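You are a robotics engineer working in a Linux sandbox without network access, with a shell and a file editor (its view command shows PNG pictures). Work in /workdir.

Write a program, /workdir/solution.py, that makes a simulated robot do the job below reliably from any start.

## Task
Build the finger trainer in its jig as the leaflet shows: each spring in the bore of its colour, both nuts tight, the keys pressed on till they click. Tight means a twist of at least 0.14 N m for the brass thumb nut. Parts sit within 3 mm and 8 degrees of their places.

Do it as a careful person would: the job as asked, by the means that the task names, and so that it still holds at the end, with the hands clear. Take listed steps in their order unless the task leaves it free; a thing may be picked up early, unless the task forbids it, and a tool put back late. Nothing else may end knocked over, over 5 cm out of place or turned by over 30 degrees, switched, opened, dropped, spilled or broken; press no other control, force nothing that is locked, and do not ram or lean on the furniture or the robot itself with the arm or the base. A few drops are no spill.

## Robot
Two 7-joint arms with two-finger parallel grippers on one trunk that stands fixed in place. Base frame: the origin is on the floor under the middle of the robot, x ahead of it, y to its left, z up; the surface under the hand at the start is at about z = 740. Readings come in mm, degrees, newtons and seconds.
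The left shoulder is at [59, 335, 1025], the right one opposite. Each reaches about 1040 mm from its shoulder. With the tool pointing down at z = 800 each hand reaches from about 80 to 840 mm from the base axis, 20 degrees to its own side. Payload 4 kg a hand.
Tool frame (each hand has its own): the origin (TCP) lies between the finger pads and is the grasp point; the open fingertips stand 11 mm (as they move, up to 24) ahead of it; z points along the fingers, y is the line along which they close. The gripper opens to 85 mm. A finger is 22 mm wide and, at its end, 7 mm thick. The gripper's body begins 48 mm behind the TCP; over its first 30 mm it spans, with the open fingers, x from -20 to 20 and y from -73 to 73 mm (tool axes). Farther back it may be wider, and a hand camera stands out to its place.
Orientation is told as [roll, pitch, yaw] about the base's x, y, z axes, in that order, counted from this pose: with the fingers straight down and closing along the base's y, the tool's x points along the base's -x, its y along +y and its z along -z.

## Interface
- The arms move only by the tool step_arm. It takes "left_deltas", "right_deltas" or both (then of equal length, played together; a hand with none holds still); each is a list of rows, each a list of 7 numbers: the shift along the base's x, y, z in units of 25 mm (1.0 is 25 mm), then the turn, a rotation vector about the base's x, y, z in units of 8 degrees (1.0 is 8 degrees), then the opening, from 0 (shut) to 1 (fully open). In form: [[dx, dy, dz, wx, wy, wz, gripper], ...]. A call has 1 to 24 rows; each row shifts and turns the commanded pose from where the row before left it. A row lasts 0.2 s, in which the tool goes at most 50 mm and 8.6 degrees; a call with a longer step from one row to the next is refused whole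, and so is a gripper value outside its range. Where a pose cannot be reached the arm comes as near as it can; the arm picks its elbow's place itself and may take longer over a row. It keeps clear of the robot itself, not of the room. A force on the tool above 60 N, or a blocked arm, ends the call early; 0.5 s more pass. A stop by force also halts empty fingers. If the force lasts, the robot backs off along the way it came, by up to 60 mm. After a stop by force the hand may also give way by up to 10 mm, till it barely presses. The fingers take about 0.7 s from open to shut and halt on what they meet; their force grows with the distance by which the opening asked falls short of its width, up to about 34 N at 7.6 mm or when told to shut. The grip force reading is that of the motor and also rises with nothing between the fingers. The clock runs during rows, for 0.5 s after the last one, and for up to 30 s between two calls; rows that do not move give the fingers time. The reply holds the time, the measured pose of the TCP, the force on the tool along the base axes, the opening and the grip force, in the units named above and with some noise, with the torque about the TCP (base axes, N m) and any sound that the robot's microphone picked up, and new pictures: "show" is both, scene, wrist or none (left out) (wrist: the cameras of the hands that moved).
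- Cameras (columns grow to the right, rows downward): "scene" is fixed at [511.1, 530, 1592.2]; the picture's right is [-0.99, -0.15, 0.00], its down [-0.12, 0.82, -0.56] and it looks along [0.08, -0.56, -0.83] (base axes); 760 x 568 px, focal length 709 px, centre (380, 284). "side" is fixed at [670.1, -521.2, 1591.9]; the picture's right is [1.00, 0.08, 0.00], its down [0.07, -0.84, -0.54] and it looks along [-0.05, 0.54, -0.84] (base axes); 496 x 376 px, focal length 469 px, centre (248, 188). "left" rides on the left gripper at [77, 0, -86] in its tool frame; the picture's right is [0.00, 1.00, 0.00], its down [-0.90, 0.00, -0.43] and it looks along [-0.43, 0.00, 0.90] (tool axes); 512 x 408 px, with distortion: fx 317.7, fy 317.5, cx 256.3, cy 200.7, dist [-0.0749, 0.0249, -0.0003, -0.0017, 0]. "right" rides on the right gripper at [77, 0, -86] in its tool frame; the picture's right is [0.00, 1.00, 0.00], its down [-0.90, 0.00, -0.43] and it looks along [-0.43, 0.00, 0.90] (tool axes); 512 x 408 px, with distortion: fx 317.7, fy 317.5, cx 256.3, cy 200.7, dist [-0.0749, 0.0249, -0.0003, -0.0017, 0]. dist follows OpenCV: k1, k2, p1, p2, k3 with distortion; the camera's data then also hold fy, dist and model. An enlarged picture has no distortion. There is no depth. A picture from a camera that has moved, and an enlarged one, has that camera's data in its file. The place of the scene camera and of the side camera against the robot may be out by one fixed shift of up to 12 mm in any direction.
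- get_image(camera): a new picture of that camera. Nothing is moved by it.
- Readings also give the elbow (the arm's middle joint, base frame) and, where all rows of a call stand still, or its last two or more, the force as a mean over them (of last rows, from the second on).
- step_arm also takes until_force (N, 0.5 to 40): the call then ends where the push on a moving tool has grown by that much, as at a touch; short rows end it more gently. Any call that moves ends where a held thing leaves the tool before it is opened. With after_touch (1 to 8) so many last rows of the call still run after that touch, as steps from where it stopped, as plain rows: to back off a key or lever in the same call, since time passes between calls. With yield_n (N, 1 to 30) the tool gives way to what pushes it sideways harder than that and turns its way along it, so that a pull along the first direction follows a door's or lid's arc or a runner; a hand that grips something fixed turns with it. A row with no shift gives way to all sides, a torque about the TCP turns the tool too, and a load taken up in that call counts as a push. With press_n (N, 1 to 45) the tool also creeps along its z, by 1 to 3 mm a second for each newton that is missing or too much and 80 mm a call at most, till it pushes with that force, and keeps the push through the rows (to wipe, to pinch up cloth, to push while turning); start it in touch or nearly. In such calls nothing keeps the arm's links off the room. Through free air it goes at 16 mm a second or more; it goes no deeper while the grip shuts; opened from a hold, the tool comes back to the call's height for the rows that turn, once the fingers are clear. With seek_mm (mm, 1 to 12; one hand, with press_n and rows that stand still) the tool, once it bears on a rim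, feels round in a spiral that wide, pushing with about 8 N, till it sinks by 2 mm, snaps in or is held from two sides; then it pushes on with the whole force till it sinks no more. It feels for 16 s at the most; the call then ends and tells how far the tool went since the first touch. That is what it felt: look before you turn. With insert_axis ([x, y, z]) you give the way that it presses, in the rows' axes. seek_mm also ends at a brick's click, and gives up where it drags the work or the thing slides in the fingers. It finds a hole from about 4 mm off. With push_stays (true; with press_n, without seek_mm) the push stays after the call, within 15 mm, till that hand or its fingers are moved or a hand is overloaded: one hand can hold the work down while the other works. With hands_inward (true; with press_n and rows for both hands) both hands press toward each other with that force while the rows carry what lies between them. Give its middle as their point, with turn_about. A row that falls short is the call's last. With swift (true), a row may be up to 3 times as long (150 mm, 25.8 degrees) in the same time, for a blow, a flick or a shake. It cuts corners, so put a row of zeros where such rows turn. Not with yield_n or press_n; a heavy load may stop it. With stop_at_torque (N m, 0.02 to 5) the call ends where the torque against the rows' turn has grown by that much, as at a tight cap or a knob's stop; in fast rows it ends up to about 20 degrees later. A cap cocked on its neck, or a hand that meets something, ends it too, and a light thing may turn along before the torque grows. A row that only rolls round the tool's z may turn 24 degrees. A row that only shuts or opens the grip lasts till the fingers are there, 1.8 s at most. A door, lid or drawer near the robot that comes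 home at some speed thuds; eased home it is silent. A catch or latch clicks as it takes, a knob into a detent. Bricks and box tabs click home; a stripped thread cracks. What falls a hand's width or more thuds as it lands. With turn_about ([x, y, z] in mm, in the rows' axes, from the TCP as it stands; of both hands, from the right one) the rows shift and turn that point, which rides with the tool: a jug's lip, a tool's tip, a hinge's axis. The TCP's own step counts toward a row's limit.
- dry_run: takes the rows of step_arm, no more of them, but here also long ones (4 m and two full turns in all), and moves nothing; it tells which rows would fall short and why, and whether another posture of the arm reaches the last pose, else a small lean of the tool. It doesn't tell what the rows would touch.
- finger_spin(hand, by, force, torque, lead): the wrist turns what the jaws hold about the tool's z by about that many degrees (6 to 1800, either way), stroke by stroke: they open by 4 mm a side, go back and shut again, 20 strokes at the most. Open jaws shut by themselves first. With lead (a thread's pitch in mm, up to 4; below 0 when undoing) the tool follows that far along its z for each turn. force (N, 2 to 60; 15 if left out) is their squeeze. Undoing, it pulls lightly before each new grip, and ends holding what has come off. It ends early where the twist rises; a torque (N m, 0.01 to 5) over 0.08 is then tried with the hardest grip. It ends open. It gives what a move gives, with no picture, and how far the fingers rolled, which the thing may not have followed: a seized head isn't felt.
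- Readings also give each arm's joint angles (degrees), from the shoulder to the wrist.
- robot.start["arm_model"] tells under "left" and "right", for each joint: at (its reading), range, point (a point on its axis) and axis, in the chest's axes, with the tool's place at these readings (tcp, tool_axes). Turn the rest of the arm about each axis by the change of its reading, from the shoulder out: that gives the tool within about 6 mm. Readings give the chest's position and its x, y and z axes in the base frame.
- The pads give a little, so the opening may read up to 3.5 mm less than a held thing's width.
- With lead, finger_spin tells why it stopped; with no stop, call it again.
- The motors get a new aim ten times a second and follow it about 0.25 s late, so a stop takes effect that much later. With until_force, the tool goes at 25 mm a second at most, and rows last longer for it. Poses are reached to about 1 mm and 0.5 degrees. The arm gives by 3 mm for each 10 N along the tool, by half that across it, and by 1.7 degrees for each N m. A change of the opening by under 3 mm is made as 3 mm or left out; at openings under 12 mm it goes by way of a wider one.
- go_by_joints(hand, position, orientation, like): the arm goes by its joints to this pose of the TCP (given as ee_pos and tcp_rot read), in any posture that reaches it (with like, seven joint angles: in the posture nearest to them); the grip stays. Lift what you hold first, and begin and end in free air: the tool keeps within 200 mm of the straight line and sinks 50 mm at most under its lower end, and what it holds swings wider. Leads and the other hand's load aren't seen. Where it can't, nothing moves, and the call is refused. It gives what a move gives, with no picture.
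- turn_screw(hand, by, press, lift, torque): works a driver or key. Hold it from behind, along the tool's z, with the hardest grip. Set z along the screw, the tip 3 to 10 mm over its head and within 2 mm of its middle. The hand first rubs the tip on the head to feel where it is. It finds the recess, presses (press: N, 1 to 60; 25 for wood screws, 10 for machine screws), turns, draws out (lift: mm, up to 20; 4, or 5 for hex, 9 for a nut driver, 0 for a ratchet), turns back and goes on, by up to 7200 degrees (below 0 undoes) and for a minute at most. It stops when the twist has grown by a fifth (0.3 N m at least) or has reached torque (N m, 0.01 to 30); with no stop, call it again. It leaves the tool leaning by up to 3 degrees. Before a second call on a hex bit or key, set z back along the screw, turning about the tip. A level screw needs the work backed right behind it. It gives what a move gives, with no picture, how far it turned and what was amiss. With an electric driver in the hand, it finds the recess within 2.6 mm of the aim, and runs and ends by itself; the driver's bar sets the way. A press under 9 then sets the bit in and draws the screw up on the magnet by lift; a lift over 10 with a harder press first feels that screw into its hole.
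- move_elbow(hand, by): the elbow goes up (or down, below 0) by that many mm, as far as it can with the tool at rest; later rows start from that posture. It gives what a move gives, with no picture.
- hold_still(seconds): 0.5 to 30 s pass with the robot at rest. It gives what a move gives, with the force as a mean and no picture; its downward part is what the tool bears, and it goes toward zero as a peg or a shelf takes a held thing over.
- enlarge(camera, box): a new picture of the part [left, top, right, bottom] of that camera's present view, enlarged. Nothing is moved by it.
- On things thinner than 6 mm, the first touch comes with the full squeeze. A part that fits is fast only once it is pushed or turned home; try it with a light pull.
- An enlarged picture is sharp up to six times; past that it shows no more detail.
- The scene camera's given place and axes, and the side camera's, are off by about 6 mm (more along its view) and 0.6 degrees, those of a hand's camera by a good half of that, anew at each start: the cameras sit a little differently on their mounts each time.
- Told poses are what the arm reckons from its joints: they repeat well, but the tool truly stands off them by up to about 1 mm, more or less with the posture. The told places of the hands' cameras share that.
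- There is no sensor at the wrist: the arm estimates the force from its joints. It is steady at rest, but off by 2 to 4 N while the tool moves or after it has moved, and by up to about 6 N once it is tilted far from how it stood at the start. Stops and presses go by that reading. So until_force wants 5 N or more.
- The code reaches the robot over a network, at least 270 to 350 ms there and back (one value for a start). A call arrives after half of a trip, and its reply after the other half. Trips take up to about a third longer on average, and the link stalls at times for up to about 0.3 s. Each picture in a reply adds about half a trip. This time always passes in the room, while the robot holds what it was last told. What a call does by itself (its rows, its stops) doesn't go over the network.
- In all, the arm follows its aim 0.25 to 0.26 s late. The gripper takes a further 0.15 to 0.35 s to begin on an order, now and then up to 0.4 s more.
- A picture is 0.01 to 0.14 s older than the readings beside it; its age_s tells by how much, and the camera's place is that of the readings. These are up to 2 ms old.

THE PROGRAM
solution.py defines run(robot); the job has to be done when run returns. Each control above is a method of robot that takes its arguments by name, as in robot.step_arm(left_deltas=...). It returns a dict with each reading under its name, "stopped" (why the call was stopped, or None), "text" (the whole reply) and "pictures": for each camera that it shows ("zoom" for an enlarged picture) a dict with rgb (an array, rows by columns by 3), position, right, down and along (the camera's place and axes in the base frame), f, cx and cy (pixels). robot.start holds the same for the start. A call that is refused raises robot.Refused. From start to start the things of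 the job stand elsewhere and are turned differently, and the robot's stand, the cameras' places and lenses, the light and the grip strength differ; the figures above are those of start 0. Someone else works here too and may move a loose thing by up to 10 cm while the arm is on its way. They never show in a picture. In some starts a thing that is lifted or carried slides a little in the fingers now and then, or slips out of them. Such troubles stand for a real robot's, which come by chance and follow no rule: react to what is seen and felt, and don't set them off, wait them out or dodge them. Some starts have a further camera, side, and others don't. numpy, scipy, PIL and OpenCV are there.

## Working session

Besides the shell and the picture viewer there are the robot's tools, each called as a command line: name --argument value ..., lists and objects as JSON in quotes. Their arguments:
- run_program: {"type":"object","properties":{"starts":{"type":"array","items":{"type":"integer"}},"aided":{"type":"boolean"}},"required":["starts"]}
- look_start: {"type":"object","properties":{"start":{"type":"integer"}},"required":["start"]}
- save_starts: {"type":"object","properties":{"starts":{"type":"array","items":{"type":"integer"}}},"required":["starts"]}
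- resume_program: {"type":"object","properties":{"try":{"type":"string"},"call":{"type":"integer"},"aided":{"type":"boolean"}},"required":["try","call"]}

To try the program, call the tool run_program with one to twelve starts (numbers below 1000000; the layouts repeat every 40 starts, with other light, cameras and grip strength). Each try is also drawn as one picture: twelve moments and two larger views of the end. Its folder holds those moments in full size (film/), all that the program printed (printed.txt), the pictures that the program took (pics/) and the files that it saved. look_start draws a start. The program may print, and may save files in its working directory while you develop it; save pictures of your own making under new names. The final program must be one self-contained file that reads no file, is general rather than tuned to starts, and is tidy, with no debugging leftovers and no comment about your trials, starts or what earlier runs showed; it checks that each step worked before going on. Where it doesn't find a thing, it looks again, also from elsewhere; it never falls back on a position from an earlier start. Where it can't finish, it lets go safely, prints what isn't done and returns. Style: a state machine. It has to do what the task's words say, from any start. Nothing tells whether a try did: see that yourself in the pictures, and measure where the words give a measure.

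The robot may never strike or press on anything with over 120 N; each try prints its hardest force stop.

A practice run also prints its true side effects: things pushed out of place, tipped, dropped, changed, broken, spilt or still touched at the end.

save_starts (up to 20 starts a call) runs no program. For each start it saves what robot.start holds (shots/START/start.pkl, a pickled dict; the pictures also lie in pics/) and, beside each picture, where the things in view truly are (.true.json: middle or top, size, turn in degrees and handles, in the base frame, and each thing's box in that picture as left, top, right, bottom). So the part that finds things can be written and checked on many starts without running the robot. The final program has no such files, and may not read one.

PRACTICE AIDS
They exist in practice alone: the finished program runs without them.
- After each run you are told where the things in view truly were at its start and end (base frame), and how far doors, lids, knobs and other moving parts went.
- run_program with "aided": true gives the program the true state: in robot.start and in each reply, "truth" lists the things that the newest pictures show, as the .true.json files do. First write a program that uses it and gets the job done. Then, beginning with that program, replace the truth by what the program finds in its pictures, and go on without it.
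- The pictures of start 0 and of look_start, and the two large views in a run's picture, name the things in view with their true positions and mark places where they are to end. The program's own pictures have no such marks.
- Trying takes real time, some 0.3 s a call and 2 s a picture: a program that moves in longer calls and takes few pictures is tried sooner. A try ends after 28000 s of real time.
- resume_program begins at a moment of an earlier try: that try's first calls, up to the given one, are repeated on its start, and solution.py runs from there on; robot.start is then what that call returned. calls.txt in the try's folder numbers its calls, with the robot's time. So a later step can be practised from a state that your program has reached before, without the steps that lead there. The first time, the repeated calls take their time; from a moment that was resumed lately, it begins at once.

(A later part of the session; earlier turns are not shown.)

```bash
cd /workdir && cat src/e_parts.py src/f_planning.py
```

```text
# ----------------------------------------------------------------------------
# The kinds of part, and the leaflet's steps
# ----------------------------------------------------------------------------

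@dataclass(frozen=True, eq=False)
class Kind:
    """How a thing is known in a picture."""
    name: str
    colour: str
    size: tuple                 # half length, half width, height
    areas: tuple                # least and most mm² of its colour
    outline: Callable
    marks: dict                 # points on it that show a colour
    raised: float = 0.0         # how far its tray or its rest holds it over the table
    body: Body | None = None

    @property
    def long(self):
        return self.size[0] > self.size[1]

    @property
    def middle(self):
        return Z * self.size[2] / 2

    def box(self, where):
        return corners(where, *self.size)

    def screen(self, where):
        """The box that the part fills, with a little margin, as it hides things from a camera."""
        far = np.add(self.size, 1.0)
        return where, (-far[0], -far[1], -1.0), far


@dataclass(frozen=True, eq=False)
class Pinch:
    """One way of setting the fingers on a part."""
    angles: tuple       # the tool's attitude against the part
    x: float            # where along the part
    cost: float


@dataclass(frozen=True, eq=False)
class Grip:
    """How a part is held."""
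    waist: float        # the height that comes between the pads
    lowest: float       # the height of the pads' lowest corner
    width: float        # as the jaws read it
    squeeze: float      # the opening asked for
    opening: float      # on the way to it
    alike: tuple        # turns about its upright that leave it the same
    pinches: tuple
    play: tuple = (1, 0.5, 1, 0.5, 3, 0)    # how far it may shift and turn in the fingers, in its own axes


@dataclass(frozen=True, eq=False)
class Seat:
    """Where a part goes; heights are those of its foot over the frame's foot."""
    entry: float            # where it first meets what it goes on
    height: float           # where it comes to rest when it is put on
    base: Callable          # the outline of what it goes on
    base_height: float      # of that outline's origin
    base_size: tuple
    standoffs: tuple        # from where both may show: away from the camera, toward the robot
    fitted: Callable        # its own outline once it is on


@dataclass(frozen=True, eq=False)
class Step:
    text: str
    kind: Kind
    grip: Grip
    seat: Seat
    x: float = 0.0
    tighten: bool = False


JIG = Kind("jig", "orange", JIG_BLOCK, (2000, 8000), jig_outline,
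           {"orange": np.r_[spots((-84, 84), (0,), JIG_DEPTH), spots((75.5, 77), (-11, 11), JIG_DEPTH)]}, JIG_FLOOR)
FRAME = Kind("frame", "red", (78, 12, STUD_TOP), (15, 800), frame_outline,
             {colour: spots((x - 4, x, x + 4), (-10.3, 10.3), FRAME_HEIGHT) for colour, x in BORES.items()},
             0.0, FRAME_BODY)
SPRINGS = {colour: Kind(f"{colour} spring", colour, (6.5, 6.5, 40), (25, 800), spring_outline,
                        {colour: ring(5.6, 39.5)}, TRAY_HEIGHT, turned_body(colour, *SPRING_PROFILE))
           for colour in BORES}
PLUNGER = Kind("plunger", "white", (7.5, 7.5, 42), (25, 600), plunger_outline,
               {"white": np.r_[ring(1.5, 42), ring(6, 16)]}, TRAY_HEIGHT - 12, turned_body("white", *PLUNGER_PROFILE))
PLATE = Kind("plate", "white", (78, 12, PLATE_THICKNESS), (1200, 5000), plate_outline,
             {"white": spots((-48, -22, 0, 22, 48), (-8, 8), PLATE_THICKNESS)}, 12.0, PLATE_BODY)
NUT = Kind("nut", "brass", (9, 9, 24), (100, 750), nut_outline, {"brass": ring(6, 24)},
           0.0, turned_body("brass", *NUT_PROFILE))
KEY = Kind("key", "teal", (9.5, 9.5, 14), (150, 700), key_outline, {"teal": ring(5, 14)},
           0.0, turned_body("teal", *KEY_PROFILE))

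ROUND = tuple(range(0, 360, 15))
LEANING = tuple(Pinch((0, pitch, 0), 0, abs(pitch - WORK_PITCH) / 4) for pitch in (-18, -24, -12, -30, -6, 0, -38))
BY_POST = tuple(Pinch((side + yaw, pitch, 0), -STUD_X, abs(yaw) / 5 - pitch / 4)
                for yaw, pitch, side in product((0, 15, -15), (-22, -30, -38), (90, -90)))
BY_EDGES = tuple(Pinch((0, pitch, side * roll), x, roll / 2 - pitch / 5 + abs(x) / 6) for roll, pitch, side, x
                 in product((0, 5, 9, 12, 15, 18, 21), (-18, -28), (1, -1), (0, 25, -25)))
FRAME_GRIP = Grip(46, 35.6, 16.0, 0, 30, (0,), BY_POST, (0.5, 1, 1, 3, 3, 3))
SPRING_GRIP = Grip(33, 26.8, 12.7, 9, 28, ROUND, LEANING)
PLUNGER_GRIP = Grip(34, 25.5, 7.6, 0, 24, ROUND, LEANING)
PLATE_GRIP = Grip(3, -4.0, 24.5, 0, 37, (0, 180), BY_EDGES, (1, 0.5, 1, 0, 3, 1.5))
NUT_GRIP = Grip(17, 8.5, 18.2, 0, 32, ROUND, LEANING)
KEY_GRIP = Grip(7, 1.6, 18.8, 0, 32, ROUND, LEANING)

SPRING_HEIGHT, PLUNGER_HEIGHT, NUT_HEIGHT, KEY_HEIGHT = 8.0, 36.0, POST_TOP + PLATE_THICKNESS, 70.5
CLOSE_BY = ((8, 0), (18, 0), (12, 12), (12, -12))
FRAME_SEAT = Seat(JIG_DEPTH, 0, jig_outline, 0, JIG_BLOCK, ((40, 0), (60, 0), (50, 15)), frame_top_outline)
SPRING_SEAT = Seat(FRAME_HEIGHT, SPRING_HEIGHT, bore_outline, 0, (9, 12, FRAME_HEIGHT), CLOSE_BY, spring_top_outline)
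PLUNGER_SEAT = Seat(48, PLUNGER_HEIGHT, spring_top_outline, SPRING_HEIGHT, (7, 7, 40), CLOSE_BY, plunger_outline)
PLATE_SEAT = Seat(78, POST_TOP, filled_frame_outline, 0, (78, 12, STUD_TOP),
                  ((50, 50), (50, -25), (50, -40), (50, 75), (50, -60)), plate_edge_outline)
NUT_SEAT = Seat(STUD_TOP, 64.3, stud_outline, 0, (6, 6, STUD_TOP), CLOSE_BY, nut_top_outline)
KEY_SEAT = Seat(78, 75.5, plunger_top_outline, PLUNGER_HEIGHT, (6, 6, 42), CLOSE_BY, key_outline)

STEPS = (
    Step("put the frame in the jig", FRAME, FRAME_GRIP, FRAME_SEAT),
    *(Step(f"put in the {colour} spring", SPRINGS[colour], SPRING_GRIP, SPRING_SEAT, BORES[colour])
      for colour in reversed(BORES)),
    *(Step(f"put a plunger on the {colour} spring", PLUNGER, PLUNGER_GRIP, PLUNGER_SEAT, BORES[colour])
      for colour in reversed(BORES)),
    Step("put on the guide plate", PLATE, PLATE_GRIP, PLATE_SEAT),
    Step("put on the nut at the square end", NUT, NUT_GRIP, NUT_SEAT, -STUD_X),
    Step("put on the nut at the round end", NUT, NUT_GRIP, NUT_SEAT, STUD_X),
    Step("tighten the nut at the square end", NUT, NUT_GRIP, NUT_SEAT, -STUD_X, tighten=True),
    Step("tighten the nut at the round end", NUT, NUT_GRIP, NUT_SEAT, STUD_X, tighten=True),
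    *(Step(f"press on the key over the {colour} spring", KEY, KEY_GRIP, KEY_SEAT, x) for colour, x in BORES.items()),
)


# ----------------------------------------------------------------------------
# Finding things
# ----------------------------------------------------------------------------

TOLD_TABLE_HEIGHT = 740.0


@dataclass(eq=False)
class Lead:
    """A patch of colour that may be a part."""
    kind: Kind
    where: np.ndarray
    likely: bool


def grown(mask, pixels):
    kernel = cv2.getStructuringElement(cv2.MORPH_ELLIPSE, (2 * pixels + 1,) * 2)
    return cv2.dilate(mask.astype(np.uint8), kernel) > 0


def patches(mask, thinnest):
    """The mask's patches, with small gaps closed and thin lines left out."""
    solid = grown(~grown(~grown(mask, 2), 2 + thinnest), thinnest)
    count, labels, stats, _ = cv2.connectedComponentsWithStats(solid.astype(np.uint8))
    return [labels == label for label in range(1, count) if 15 < stats[label, cv2.CC_STAT_AREA] < 30000]


def frame_by_labels(view, red_label):
    """The pose at which the frame's row of labels fits round a red patch, or None."""
    around = pose_grid(red_label @ pose(-BORES["red"] * X), red_label, (0, 14, 2), (1, 14, 2), (5, 180, 5))
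    shown = []
    for colour, points in FRAME.marks.items():
        tint = cv2.GaussianBlur(grown(view.mask(colour), 1).astype(np.float32), (0, 0), 1.5, borderType=0)
        shown.append(view.sample(tint, view.project(apply_each(around, points))).mean(1))
    merit = np.sort(shown, 0)[:-1].mean(0)
    return around[merit.argmax()] if merit.max() > 0.2 else None


def marks_shown(view, kind, where):
    return float(np.mean([view.share(colour, apply(where, points)) for colour, points in kind.marks.items()]))


def locate(view, outline, guess, reach, turn_reach=0.0, rise=0.3):
    """Finds an upright thing within reach of a guess; gives its pose and how well it fits."""
    step = max(0.4, reach / 12)
    ranges = [(0, reach, step), (1, reach, step)] + [(5, turn_reach, 0.75 * step)] * (turn_reach > 0)
    found = best_match(view, outline, guess, pose_grid(guess, guess, *ranges), 0.85 * step)
    return fit_outline([(view, outline)], found, [2, 2, rise, 0, 0, min(turn_reach, 2)])


def identify(view, kind, guesses, reach):
    """The pose of the part near one of the guesses; None if its shape or its colours aren't there."""
    best, best_merit = None, 0.0
    for guess in guesses:
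        where, quality = locate(view, kind.outline, guess, reach, kind.long * reach / 2, 3.0 if kind is JIG else 0.3)
        if kind.long:
            slid = best_match(view, kind.outline, where, pose_grid(where, where, (0, 30, 0.5)), 0.5)
            where, quality = fit_outline([(view, kind.outline)], slid, [2, 2, 3.0 if kind is JIG else 0.3, 0, 0, 2])
        shown = marks_shown(view, kind, where)
        if quality > 0.6 and shown > 0.3 and quality + shown > best_merit:
            best, best_merit = where, quality + shown
    return best


def colour_miss(views, body):
    """A measure, for many poses at once, of how many mm a body's skin lies off its colours."""
    distances = {}
    for view, colour in product(views, body.skin):
        gap = max(1, int(view.focal[0] / 300))
        distances[view, colour] = cv2.distanceTransform(
            grown(~grown(view.mask(colour), gap), gap).astype(np.uint8), cv2.DIST_L2, 3)

    def miss(poses):
        total, count = 30.0, 1.0
        for (view, colour), distance in distances.items():
            points = apply_each(poses, body.skin[colour][:, 0])
            ways = np.einsum("cij,nj->cni", poses[:, :3, :3], body.skin[colour][:, 1])
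            shown = (ways * unit(view.eye - points)).sum(-1) >= 0.2 * (ways * ways).sum(-1)
            off = view.sample(distance, view.project(points)) / view.scale_at(points.mean((0, 1)))
            total, count = total + (shown * 8 * np.log1p(off / 8)).sum(1), count + shown.sum(1)
        return total / count

    return miss


def refit(views, kind, guess, reaches=(2.0, 1.5, 1.0, 0.7, 0.5, 0.4)):
    """Fits a part's outline with all its freedoms; gives its pose and how well it fits."""
    return fit_outline([(view, kind.body.outline) for view in views], guess, [2, 2, 2, 6, 6, 6 * kind.long],
                       guess @ pose(kind.middle), reaches)


def any_pose(views, kind, lead):
    """The pose of a part that may lie anyhow near a lead, from views from several sides, and how well it fits."""
    miss, middle = colour_miss(views, kind.body), np.concatenate(list(kind.body.skin.values()))[:, 0].mean(0)
    if kind.long:
        turns = [lead[:3, :3] @ turn(X, roll) for roll in ((0, 60, -60, 100, -100) if kind is FRAME else (0, 30, -30))]
    else:
        turns = [np.eye(3), turn(X, 180)] + [turn(Z, yaw) @ turn(X, tilt) for yaw in range(0, 360, 30)
                                             for tilt in (50, 90, 130)]
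    poses = np.array([pose(place_of(lead) + Z * height, axes) @ pose(-middle) for axes in turns for height in (5, 45)])
    sizes = np.r_[1, 1, 1, 3, [np.degrees(1 / max(kind.size))] * 2]
    for step in np.repeat([6, 4, 2.5, 1.5, 0.8], 5):
        moves = [pose(middle) @ small_pose(step * sizes * way) @ pose(-middle)
                 for way in np.r_[[STILL], np.eye(6), -np.eye(6)]]
        tries = poses[:, None] @ np.array(moves)
        misses = miss(tries.reshape(-1, 4, 4)).reshape(len(poses), -1)
        poses = tries[np.arange(len(poses)), misses.argmin(1)]
    hopefuls = []
    for where in poses[np.argsort(misses.min(1))]:
        if len(hopefuls) < 8 and all(angle_between(where[:3, 2], other[:3, 2]) > 20
                                     or norm(apply(where, middle) - apply(other, middle)) > 5 for other in hopefuls):
            hopefuls.append(where)
    fits = [refit(views, kind, where) for where in hopefuls]
    return max(((where, quality - miss(where[None])[0] / 5) for where, quality in fits), key=lambda fit: fit[1])


def rise_seen(view, outline, guess):
    """How far over a pose a thing stands, by a view from the side; None if it doesn't show."""
    found = best_match(view, outline, guess, pose_grid(guess, guess, (0, 1.6, 0.4), (2, 8, 0.4)))
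    where, quality = fit_outline([(view, outline)], found, [1, 0.1, 3, 0, 0, 0])
    return where[2, 3] - guess[2, 3] if quality > 0.5 else None


def hold_seen(view, step, waist, hold):
    """How a part sits in the fingers, in which it may have slid; None if it doesn't show."""
    outline, guess = step.kind.outline, view.tool @ hold
    pivot = guess @ pose(waist)
    where, quality = fit_outline([(view, outline)], guess, step.grip.play, pivot, (2.5, 1.8, 1.2, 0.8, 0.5, 0.4))
    if quality < 0.7 or norm(apply(where, waist) - place_of(pivot)) > 1.2:
        slides = pose_grid(guess, pose(place_of(pivot), view.tool[:3, :3]), (0, 7, 0.7), (2, 9, 1.5), (4, 21, 1.5))
        slid, fit = fit_outline([(view, outline)], best_match(view, outline, guess, slides, 0.5),
                                np.multiply(step.grip.play, 2), pivot, (1.8, 1.2, 0.8, 0.5, 0.4))
        if fit > quality - 0.03:
            where, quality = slid, fit
    return inverse(view.tool) @ where if quality > 0.5 else None


class Table:
    """What has been seen on the table."""

    def __init__(self):
        self.height = TOLD_TABLE_HEIGHT
        self.jig = self.work = None
        self.leads, self.false_leads = [], []

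    def set_jig(self, where):
        self.jig = self.work = where
        self.height = where[2, 3] - JIG_FLOOR
        self.leads = []

    def note(self, view, wanted):
        """Replaces the leads in a whole picture by those that it shows now."""
        usable = np.zeros(view.rgb.shape[:2], bool)
        usable[:view.free_rows] = True
        inner = (~grown(~np.pad(usable, 1), 12))[1:-1, 1:-1].astype(np.float32)
        self.leads = [lead for lead in self.leads
                      if view.sample(inner, view.project(place_of(lead.where)[None]))[0] < 0.5]
        wood, bare = view.mask("wood"), view.mask("mat")
        if self.jig is not None:
            usable &= ~view.covered_by(corners(self.jig, *TRAINER), 1.5)
            bare &= ~view.covered_by(corners(self.jig, *JIG_BASE, -JIG_FLOOR), 3)
        for kind in wanted:
            for patch in patches(view.mask(kind.colour) & usable, 1 + (kind.colour == "white")):
                around = grown(patch, 9) & ~grown(patch, 4) & usable
                where = self.guess_pose(view, kind, patch, wood[around].sum() > 0.4 * around.sum())
                if where is not None and not any(near(lead, kind, where, 12) for lead in self.false_leads):
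                    likely = kind in (JIG, FRAME) or (wood | bare)[around].sum() > 0.6 * around.sum()
                    self.leads = [lead for lead in self.leads if not near(lead, kind, where, 12 + kind.size[0] / 2)]
                    self.leads.append(Lead(kind, where, likely))

    def guess_pose(self, view, kind, patch, in_tray):
        """Where a part stands that shows as this patch; None if its size is not the part's."""
        foot = self.height + kind.raised * (kind.long or in_tray)
        points = view.point_at(np.argwhere(patch)[:, ::-1], foot + kind.size[2] / 2)
        area = len(points) / view.scale_at(points.mean(0)) ** 2
        spreads, directions = np.linalg.eigh(np.cov(points[:, :2].T))
        width, length = np.sqrt(12 * np.abs(spreads))
        where = pose([*points.mean(0)[:2], foot], turn(Z, heading(directions[:, 1]) * kind.long))
        if not kind.areas[0] < area < kind.areas[1] or length > 2.6 * kind.size[0] + kind.size[2]:
            return None
        if kind is FRAME:
            return frame_by_labels(view, where)
        return None if kind.long and not 1.2 < width / kind.size[1] < 3.4 else where

    def guesses(self, view, lead):
        """The poses that a lead leaves open."""
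        if lead.kind is JIG:
            return [lead.where, lead.where @ pose(axes=turn(Z, 180))]
        if lead.kind is PLATE:
            off_its_rest = view.point_at(view.project(place_of(lead.where)), self.height)
            return [lead.where, pose(off_its_rest, lead.where[:3, :3])]
        return [lead.where]

    def nearest_lead(self, kind, place, unlikely_too):
        leads = [lead for lead in self.leads if lead.kind is kind and (lead.likely or unlikely_too)]
        return min(leads, key=lambda lead: norm(place_of(lead.where) - place), default=None)

    def rule_out(self, lead):
        self.false_leads.append(lead)
        self.leads = [other for other in self.leads if not near(other, lead.kind, lead.where, 1)]

    def clear(self, kind, where):
        """Forgets the leads at the place from which a part has been taken."""
        self.leads = [lead for lead in self.leads if box_distance(place_of(lead.where), where, *kind.size) > 8]


def near(lead, kind, where, distance):
    return lead.kind is kind and norm((place_of(lead.where) - place_of(where))[:2]) < distance


# ----------------------------------------------------------------------------
# Choosing a grip
# ----------------------------------------------------------------------------

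HOVER, STANDOFF_HEIGHT = 32.0, 50.0
SET_DOWN_COST, ARM_CHANGE_COST, FAILED_GRIP_COST = 18.0, 6.0, 25.0


@dataclass(eq=False)
class Plan:
    arm: Arm
    part: np.ndarray    # where the part stands
    waist: np.ndarray   # its point between the pads
    hold: np.ndarray    # the part in the tool's axes
    flip: float | None  # its turn against the frame; None if it has to be set down and taken anew

    @property
    def grasp(self):
        return self.part @ inverse(self.hold)


def pinching(point, axes, lowest, width):
    """The tool's pose with a point between its pads, and their lowest corner at a height."""
    depth = (point[2] - lowest - PAD_HALF_WIDTH * abs(axes[2, 0])) / -axes[2, 2]
    return pose(point + axes[:, 2] * (depth - fingertip_reach(width)), axes)


def strain(arm, *tools):
    """A cost that grows as the arm nears the end of its reach."""
    if not all(arm.reaches(tool) for tool in tools):
        return np.inf
    return max(max(arm.stretch(tool) for tool in tools) - 710, 0) / 3


class Planner:
    """Chooses grips and free places, from a whole picture taken over a part."""

    def __init__(self, table, view, step, part):
        self.table, self.view, self.step, self.part = table, view, step, part
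        taken = ~view.mask("mat") & ~view.covered_by(step.kind.box(part), 2)
        taken[view.free_rows:] = False
        in_tray = not step.kind.long and part[2, 3] > table.height + 2
        self.gaps = self.gaps_to(taken)
        self.gaps_here = self.gaps_to(taken & ~view.mask("wood")) if in_tray else self.gaps
        self.hand = hand_points(step.grip.opening)

    def gaps_to(self, taken):
        """For each pixel, how many mm it is from the nearest thing."""
        free = ~grown(~grown(~taken, 2), 2)
        return cv2.distanceTransform(free.astype(np.uint8), cv2.DIST_L2, 3) / self.view.scale_at(place_of(self.part))

    def crowding(self, tool, gaps):
        """A cost for a hand that comes near other things; endless if it meets the table or the jig."""
        points = apply(tool, self.hand)
        heights = points[:, 2] - self.table.height
        if heights.min() < 0.3 or any(box_distance(points, self.table.jig, *box).min() < 1.5
                                      for box in (JIG_BASE, JIG_BLOCK, TRAINER)):
            return np.inf
        nearness = np.clip(1 - self.view.sample(gaps, self.view.project(points)) / 4, 0, 1)
        return float((nearness * np.clip(1 - heights / 75, 0, 1) ** 2).sum())

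    def way_in(self, arm, hold, angles):
        """The cost of putting the part on as it is held, and its turn against the frame."""
        step, options = self.step, [(SET_DOWN_COST, None)]
        for flip in (0, 180) if 180 in step.grip.alike else (0,):
            entry = self.table.work @ pose([step.x, 0, step.seat.entry], turn(Z, flip)) @ inverse(hold)
            if angles[1] > -35:
                options.append((strain(arm, shifted(entry, Z * 15)), flip))
        return min(options, key=lambda option: option[0])

    def best_grip(self, arms, arm_at_work, failed):
        """The best plan for taking the part, or None; failed lists grasps that came to nothing."""
        grip, best, least = self.step.grip, None, np.inf
        for arm, pinch in product(arms, grip.pinches):
            angles, waist = pinch.angles, np.array([pinch.x, 0, grip.waist])
            table_needs = 1 + (grip.opening / 2 + PAD_THICKNESS) * abs(np.sin(np.radians(angles[2])))
            lowest = max(grip.lowest, self.table.height + table_needs - self.part[2, 3])
            if lowest > grip.lowest + 6:
                continue
            hold = inverse(pinching(waist, attitude(*angles), lowest, grip.width))
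            way_cost, flip = self.way_in(arm, hold, angles)
            for spin in grip.alike:
                plan = Plan(arm, self.part @ pose(axes=turn(Z, spin)), waist, hold, flip)
                cost = (way_cost + pinch.cost + ARM_CHANGE_COST * (arm is not arm_at_work)
                        + strain(arm, plan.grasp, shifted(plan.grasp, Z * HOVER))
                        + abs(wrap(attitude_angles(plan.grasp[:3, :3])[0] - 90 * arm.side)) / 60)
                if cost < least:
                    cost += self.crowding(plan.grasp, self.gaps_here) + FAILED_GRIP_COST * sum(
                        abs(step_between(plan.grasp, other)).max() < 20 for other in failed)
                if cost < least:
                    best, least = plan, cost
        return best

    def free_place(self, arm, hold):
        """Where the part can be set down as it is held, in easy reach; None if nowhere."""
        kind, best, least = self.step.kind, None, np.inf
        turns = [heading(self.table.work[:3, 0]) + spin for spin in self.step.grip.alike[::1 if kind.long else 3]]
        for x, y in product(range(460, 680, 30), self.part[1, 3] + np.arange(-150, 151, 30)):
            for yaw in turns:
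                where = pose([x, y, self.table.height], turn(Z, yaw))
                footprint = apply(where, spots(np.linspace(-1, 1, 9) * kind.size[0], (0,), 0))
                pixels = self.view.project(footprint)
                if not (self.view.shows(footprint, 15).all() and pixels[:, 1].max() < self.view.free_rows - 15):
                    continue
                room = min(self.view.sample(self.gaps, pixels).min(),
                           box_distance(footprint, self.table.jig, *JIG_BASE).min())
                tool = where @ inverse(hold)
                cost = (max(50 - room, 0) if room > 20 else np.inf) + strain(arm, tool) + norm(
                    step_between(arm.aim, tool)) / 40
                if cost < least:
                    cost += self.crowding(tool, self.gaps)
                if cost < least:
                    best, least = where, cost
        return best
```

```bash
cd /workdir && cat src/g_job.py
```

```text
# ----------------------------------------------------------------------------
# The state machine
# ----------------------------------------------------------------------------

PARKING = (480.0, 340.0, 950.0)
LOOKOUTS_Y = (30, 200, 370, -30, -200, -370)
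LOOKOUT_ROUNDS = ((690, 330), (610, 300), (740, 260))     # x of the camera, and its height over the table
OVERVIEW_HEIGHT, TRAVEL_HEIGHT = 290.0, 150.0
THREAD_PITCH, NUT_TORQUE, PROOF_TORQUE = 0.8, 0.19, 0.26
PINCHED_PRESS, HARDEST_PRESS = 20.0, 46.0


class State(Enum):
    PREPARE = "prepare"
    NEXT_STEP = "next_step"
    SEARCH = "search"
    FIND = "find"
    PICK = "pick"
    SET_DOWN = "set_down"
    AIM = "aim"
    INSERT = "insert"
    PRESS = "press"
    RELEASE = "release"
    CHECK = "check"
    LOST = "lost"
    TIGHTEN = "tighten"
    PUSH = "push"
    MEASURE = "measure"
    GIVE_UP = "give_up"
    FINISH = "finish"
    DONE = "done"


MOST_VISITS = {State.FIND: 30, State.PICK: 9, State.AIM: 10, State.CHECK: 8, State.TIGHTEN: 4, State.PUSH: 3,
               State.MEASURE: 5}


class Job:
    """Each state is a method that does its share of the work and names the next state."""

    def __init__(self, robot):
        self.rig, self.table = Rig(robot), Table()
        self.arm = self.rig.left
        self.to_do = list(STEPS)
        self.trouble = ""
        self.lookout_visits = Counter()
        self.planner = self.plan = self.target = None
        self.begin_step()

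    def run(self, state=State.PREPARE):
        while state is not State.DONE:
            self.visits[state] += 1
            if self.visits[state] > MOST_VISITS.get(state, np.inf):
                state = self.fail(f"too many tries to {state.value}")
            try:
                state = getattr(self, state.value)()
            except self.rig.robot.Refused as refusal:
                state = State.DONE if state is State.FINISH else (
                    State.FINISH if state is State.GIVE_UP else self.fail(f"a move was refused: {refusal}"))

    # What the states share

    @property
    def step(self):
        return self.to_do[0]

    @property
    def wanted(self):
        return JIG if self.table.jig is None else self.step.kind

    @property
    def holding(self):
        return self.arm.asked_opening < self.step.grip.width - 2 < self.arm.opening < self.step.grip.width + 3

    def begin_step(self):
        self.visits, self.failed_grasps = Counter(), []
        self.hunch = place_of(self.arm.tool if self.table.jig is None else self.table.jig)
        self.begin_search(0)

    def begin_search(self, round_number):
        self.search_round, self.lookouts = round_number, list(LOOKOUTS_Y)

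    def fail(self, trouble):
        self.trouble = trouble
        return State.GIVE_UP

    def travel(self, goal, **options):
        return self.arm.travel(goal, self.table.height + TRAVEL_HEIGHT, **options)

    def hover(self, goal):
        """Travels to a pose from which something is to be measured finely."""
        return self.travel(goal, show="wrist")

    def park(self):
        arm = self.arm
        self.travel(pose(np.multiply(PARKING, [1, arm.side, 1]), attitude(90 * arm.side, WORK_PITCH)))

    def use(self, arm):
        if arm is not self.arm:
            self.park()
            self.arm = arm

    def use_arm_for(self, y, leeway):
        if y * self.arm.side < -leeway:
            self.use(self.rig.left if y > 0 else self.rig.right)

    def look_over(self, place, height=OVERVIEW_HEIGHT):
        """Takes a whole picture from above a place, and notes what it shows."""
        self.travel(self.arm.over([place[0], place[1] + 0.12 * height * self.arm.side, self.table.height + height]))
        view = self.arm.look()
        self.table.note(view, [JIG] if self.wanted is JIG else {step.kind for step in self.to_do})
        return view

    def find_from_above(self, guess):
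        """Where the step's part stands on the trainer; None if it doesn't show."""
        self.use_arm_for(guess[1, 3], 40)
        self.hover(self.arm.over(place_of(guess) + Z * 220))
        where, quality = locate(self.arm.look_at(self.step.kind.box(guess), 6), self.step.seat.fitted, guess, 3)
        return where if quality > 0.5 else None

    def come_down_on(self, part, height, opening):
        """Brings the upright fingers down till their tips are at a height over a part's foot."""
        arm = self.arm
        goal = pose(place_of(part) + Z * (height + fingertip_reach(opening)), attitude(90 * arm.side))
        arm.asked_opening = opening
        self.travel(shifted(goal, Z * 25))
        arm.settle(shifted(goal, Z * 15))
        return arm.go(goal, speed=25, until_force=8) or arm.settle(goal)

    def press_home(self, hardest):
        """Pushes down, a little at a time and in line, till it clicks; then takes the load off."""
        arm, start = self.arm, self.arm.tool
        while not self.rig.clicked and arm.read("contact_force")[2] < hardest and arm.miss(start)[2] > -9:
            if arm.shift(-0.7 * arm.miss(start) * [1, 1, 0] - 4 * Z, speed=12, loaded=True):
                break
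            if self.rig.clicked:
                arm.shift(-2 * Z, speed=12, loaded=True)
        arm.go(shifted(start, Z * arm.miss(start)[2]), speed=30)

    def on_frame(self, x, height):
        return self.table.work @ pose([x, 0, height])

    def tool_at(self, height):
        """The tool's pose that has the held part's foot at this height, in line with its seat."""
        return self.target @ pose(Z * height, turn(Z, self.plan.flip)) @ inverse(self.plan.hold)

    def held_height(self):
        return (inverse(self.target) @ self.arm.tool @ self.plan.hold)[2, 3]

    def standoffs(self):
        """Poses over the seat from which it shows beside the held part, the best first."""
        arm, seat, entry = self.arm, self.step.seat, self.tool_at(self.step.seat.entry)
        base = self.on_frame(self.step.x, seat.base_height)
        tools = [arm.drawn_in(shifted(entry, Z * STANDOFF_HEIGHT - away * unit(entry[:3, 0] * [1, 1, 0]) - inward * X),
                              FULL_REACH - 4) for away, inward in seat.standoffs]

        def share_hidden(tool):
            eye = place_of(tool @ arm.mount)
            points = apply(base, np.concatenate(seat.base(apply(inverse(base), eye)))[:, 0])
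            screens = [self.step.kind.screen(tool @ self.plan.hold), *finger_boxes(tool, self.step.grip.width)]
            return np.any([hidden_by(eye, points, *box) for box in screens], 0).mean()

        shares = [share_hidden(tool) for tool in tools]
        return [tools[k] for k in np.argsort(np.maximum(shares, min(shares) + 0.12), kind="stable")]

    def standoff(self, state):
        """A new one of the standoffs for each visit to a state."""
        standoffs = self.standoffs()
        return standoffs[max(self.visits[state] - 1, 0) % len(standoffs)]

    def measure_hold(self):
        """Looks at the part in the fingers; tells if it showed."""
        arm, plan = self.arm, self.plan
        hold = hold_seen(arm.look_at(self.step.kind.box(arm.tool @ plan.hold), 8), self.step, plan.waist, plan.hold)
        plan.hold = plan.hold if hold is None else hold
        return hold is not None

    def find_base(self, reach=3.0):
        """Looks for what the step's part goes on; gives the seat's pose, or None if it doesn't show."""
        seat = self.step.seat
        guess = self.on_frame(self.step.x, seat.base_height)
        view = self.arm.look_at(corners(guess, *seat.base_size, 0.7 * seat.base_size[2]), 5)
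        if self.holding:
            view.screens.append(self.step.kind.screen(view.tool @ self.plan.hold))
        base, quality = locate(view, seat.base, guess, reach, 1.5 * self.step.kind.long)
        return base @ pose(-Z * seat.base_height) if quality > 0.5 else None

    def stand_at(self, place):
        """Sets the held part down at a place and lets go; tells if it was still held there."""
        arm, plan = self.arm, self.plan
        self.travel(shifted(place @ inverse(plan.hold), Z * HOVER))
        if self.holding:
            self.measure_hold()
            down = place @ inverse(plan.hold)
            arm.go(shifted(down, Z * 6))
            arm.go(shifted(down, -Z * 3), speed=12, until_force=6)
        held = self.holding
        arm.grip(self.step.grip.opening)
        arm.shift(Z * HOVER)
        return held

    # The states

    def prepare(self):
        """Brings both hands to their sides and finds how their cameras sit."""
        for self.arm in (self.rig.right, self.rig.left):
            self.park()
            for _ in range(3):
                if self.arm.calibrate():
                    break
                self.arm.shift([50, 0, 0], rest=1)
            else:
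                return self.fail(f"the {self.arm.name} camera doesn't show its fingers")
        self.begin_step()
        self.hunch[1] = 1.0
        return State.SEARCH

    def next_step(self):
        self.to_do.pop(0)
        self.begin_step()
        if not self.to_do:
            return State.FINISH
        return State.TIGHTEN if self.step.tighten else State.FIND

    def search(self):
        """Looks down from the next lookout; when all have been tried, begins anew from others."""
        if not self.lookouts:
            if self.search_round + 1 == len(LOOKOUT_ROUNDS):
                return self.fail(f"the {self.wanted.name} is nowhere to be seen")
            self.table.false_leads.clear()
            self.begin_search(self.search_round + 1)
        y = min(self.lookouts, key=lambda y: abs(y - self.hunch[1]) + 300 * self.lookout_visits[y]
                + 200 * (y * self.arm.side < 0))
        self.lookouts.remove(y)
        self.lookout_visits[y] += 1
        self.use_arm_for(y, 0)
        x, height = LOOKOUT_ROUNDS[self.search_round]
        self.look_over([x, y], height)
        return State.FIND

    def find(self):
        """Follows up the nearest lead, and chooses a grip if it is the part."""
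        kind, table = self.wanted, self.table
        lead = table.nearest_lead(kind, self.hunch, unlikely_too=not self.lookouts)
        if lead is None:
            self.visits[State.FIND] -= 1
            return State.SEARCH
        self.hunch = place_of(lead.where)
        self.use_arm_for(self.hunch[1], 20)
        table.leads.remove(lead)
        view = self.look_over(self.hunch)
        seen = table.nearest_lead(kind, self.hunch, unlikely_too=True)
        if seen is None or not near(seen, kind, lead.where, 30):
            return State.FIND
        where = identify(self.arm.look_at(kind.box(seen.where), 10), kind, table.guesses(view, seen), 7)
        if where is None:
            table.rule_out(seen)
            return State.FIND
        if kind is JIG:
            table.set_jig(where)
            table.note(view, {step.kind for step in self.to_do})
            self.begin_step()
            return State.FIND
        self.planner = Planner(table, view, self.step, where)
        self.plan = self.planner.best_grip(self.rig.arms, self.arm, self.failed_grasps)
        if self.plan is None:
            table.rule_out(seen)
            return State.FIND
        return State.PICK

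    def pick(self):
        """Looks again from close by, grips the part and lifts it."""
        plan, kind, grip = self.plan, self.step.kind, self.step.grip
        self.use(plan.arm)
        arm = self.arm
        arm.asked_opening = grip.opening
        self.hover(shifted(plan.grasp, Z * HOVER))
        part = identify(arm.look_at(kind.box(plan.part), 7), kind, [plan.part], 4)
        if part is None:
            self.failed_grasps.append(plan.grasp)
            return State.FIND
        plan.part = part
        arm.go(shifted(plan.grasp, Z * (HOVER - 6)), plan.grasp, speed=25, until_force=8)
        if norm(arm.miss(plan.grasp)) < 2.5:
            arm.grip(grip.squeeze)
        if not self.holding:
            self.failed_grasps.append(plan.grasp)
            arm.grip(grip.opening)
            arm.shift(Z * HOVER)
            return State.FIND
        hold = inverse(arm.tool) @ part
        plan.hold = shifted(hold, -Y * apply(hold, plan.waist)[1])
        self.table.clear(kind, part)
        arm.shift(Z * HOVER)
        if not self.holding:
            return State.LOST
        self.target = self.on_frame(self.step.x, 0)
        return State.SET_DOWN if plan.flip is None else State.AIM

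    def set_down(self):
        """Stands the part on a free place in easy reach, to take it anew."""
        place = self.planner.free_place(self.arm, self.plan.hold)
        if place is None:
            place = self.plan.part
            self.failed_grasps.append(self.plan.grasp)
        if not self.stand_at(place):
            return State.LOST
        self.hunch = place_of(place)
        self.table.leads.append(Lead(self.step.kind, place, True))
        return State.FIND

    def aim(self):
        """Carries the part to beside its seat, and measures both from there."""
        standoff = self.standoff(State.AIM)
        self.arm.travel(standoff, standoff[2, 3], show="wrist")
        if not self.holding:
            return State.LOST
        target = self.find_base() if self.measure_hold() else None
        if target is None:
            return State.AIM
        self.target = target
        return State.INSERT

    def insert(self):
        """Lowers the part onto its seat, feeling for the way in if it catches."""
        arm, kind, seat = self.arm, self.step.kind, self.step.seat
        self.rig.clicked = False
        arm.go(self.tool_at(seat.entry + (25 if kind.long else 15)))
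        if self.holding:
            arm.settle(self.tool_at(seat.entry + 3))
        if not self.holding:
            return State.LOST
        slack = min(2.5, 0.7 * (seat.entry - seat.height))
        if kind is NUT:
            arm.shift(-Z * (self.held_height() - seat.height + 2), speed=12)
        else:
            arm.shift(-Z * (self.held_height() - seat.height + 2), speed=15, until_force=7)
        if self.holding and self.held_height() > seat.height + slack:
            if kind is PLATE or self.held_height() > seat.entry - 2.5:
                arm.play([STILL] * 2, press_n=6, seek_mm=3, insert_axis=[0, 0, -1])
            if self.holding and seat.height + slack < self.held_height() < seat.entry - 2.5:
                arm.shift(-Z * (self.held_height() - seat.height + 2), speed=15, until_force=10)
            if self.holding and norm(arm.miss(self.tool_at(0))[:2]) > 1.5:
                arm.go(self.tool_at(self.held_height()), speed=10)
        if not self.holding:
            return State.RELEASE
        if self.held_height() > max(seat.height + slack, (seat.entry + seat.height) / 2):
            arm.shift(Z * (seat.entry + 12 - self.held_height()), speed=30)
            return State.AIM
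        return State.PRESS if kind is KEY else State.RELEASE

    def press(self):
        """Presses the key on while it is still in the fingers."""
        self.press_home(PINCHED_PRESS)
        return State.RELEASE

    def release(self):
        """Opens the fingers and draws back to where the seat shows."""
        arm, standoff = self.arm, self.standoffs()[0]
        arm.grip(self.step.grip.width + 10)
        clear = arm.drawn_in(shifted(arm.aim, Z * min(standoff[2, 3] - arm.aim[2, 3], 45)), FULL_REACH)
        arm.go(clear, standoff, speed=90, rest=1)
        return State.CHECK

    def check(self):
        """Sees whether the part is on its seat."""
        step, seat = self.step, self.step.seat
        heights = (seat.height, KEY_HEIGHT) if step.kind is KEY else (seat.height,)
        view = self.arm.look_at(step.kind.box(self.target @ pose(Z * seat.height)), 7)
        for height in heights[::-1]:
            guess = self.target @ pose(Z * height)
            where, quality = locate(view, seat.fitted, guess, 2, 1.0 * step.kind.long)
            if quality > 0.68 and marks_shown(view, step.kind, where) > 0.3:
                if step.kind is FRAME:
                    self.table.work = where
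                return State.MEASURE if step.kind is KEY else State.NEXT_STEP
        if self.find_base() is not None:
            return State.LOST
        self.arm.go(shifted(self.standoff(State.CHECK), Z * 20), rest=1)
        return State.CHECK

    def lost(self):
        """The part has left the fingers: looks first at the place under the hand."""
        self.hunch = apply(self.arm.tool, Z * fingertip_reach(0)) * [1, 1, 0] + Z * self.table.height
        self.arm.grip(self.step.grip.opening)
        self.table.false_leads.clear()
        self.begin_search(0)
        self.look_over(self.hunch)
        return State.FIND

    def tighten(self):
        """Spins the nut down with the wrist till the twist is reached."""
        self.use_arm_for(self.on_frame(self.step.x, 0)[1, 3], 0)
        nut = self.find_from_above(self.on_frame(self.step.x, (NUT_HEIGHT + NUT_SEAT.height) / 2))
        if nut is None:
            return State.TIGHTEN
        arm = self.arm
        stopped = self.come_down_on(nut, 14, NUT_GRIP.width + 10)
        for _ in range(5):
            stopped = stopped or arm.spin(1440, THREAD_PITCH, 15, NUT_TORQUE)
        tight = "rose to the torque" in (stopped or "")
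        if tight:
            arm.spin(30, THREAD_PITCH, 30, PROOF_TORQUE)
        arm.shift(Z * 30)
        return State.MEASURE if tight else State.TIGHTEN

    def push(self):
        """Presses a key that isn't home from above, with the shut fingers."""
        key = self.find_from_above(self.on_frame(self.step.x, KEY_SEAT.height))
        if key is not None:
            self.rig.clicked = False
            self.come_down_on(key, KEY.size[2] + 1, 0)
            self.press_home(HARDEST_PRESS)
            self.arm.shift(Z * 30)
        return State.MEASURE

    def measure(self):
        """Sees from the side whether the nut or the key is right down, against the plate."""
        arm, step = self.arm, self.step
        height, slack = (KEY_HEIGHT, 2.5) if step.kind is KEY else (NUT_HEIGHT, 2.2)
        lean = 40 - 5 * self.visits[State.MEASURE]
        eye = place_of(self.on_frame(0, POST_TOP)) + turn(Y, -lean) @ Z * 260 + Y * 15 * arm.side
        self.travel(arm.over(eye, turn(Y, 15 - lean) @ attitude(90 * arm.side, WORK_PITCH)))
        frame, quality = locate(arm.look_at(corners(self.table.work, *TRAINER, 20), 2), built_outline,
                                self.table.work, 3, 1.5)
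        guess = frame @ pose([step.x, 0, height])
        rise = rise_seen(arm.look_at(step.kind.box(guess), 12), step.seat.fitted, guess)
        if quality < 0.5 or rise is None:
            return State.MEASURE
        if rise < slack:
            return State.NEXT_STEP
        return State.PUSH if step.kind is KEY else State.TIGHTEN

    def give_up(self):
        """Sets down what is held, and tells what is left."""
        print(f"Stopped: {self.trouble}. Not done:", "; ".join(step.text for step in self.to_do))
        if self.to_do and self.holding:
            self.stand_at(self.plan.part)
        return State.FINISH

    def finish(self):
        self.park()
        if not self.to_do:
            print("The finger trainer is built.")
        return State.DONE


def run(robot):
    Job(robot).run()
```

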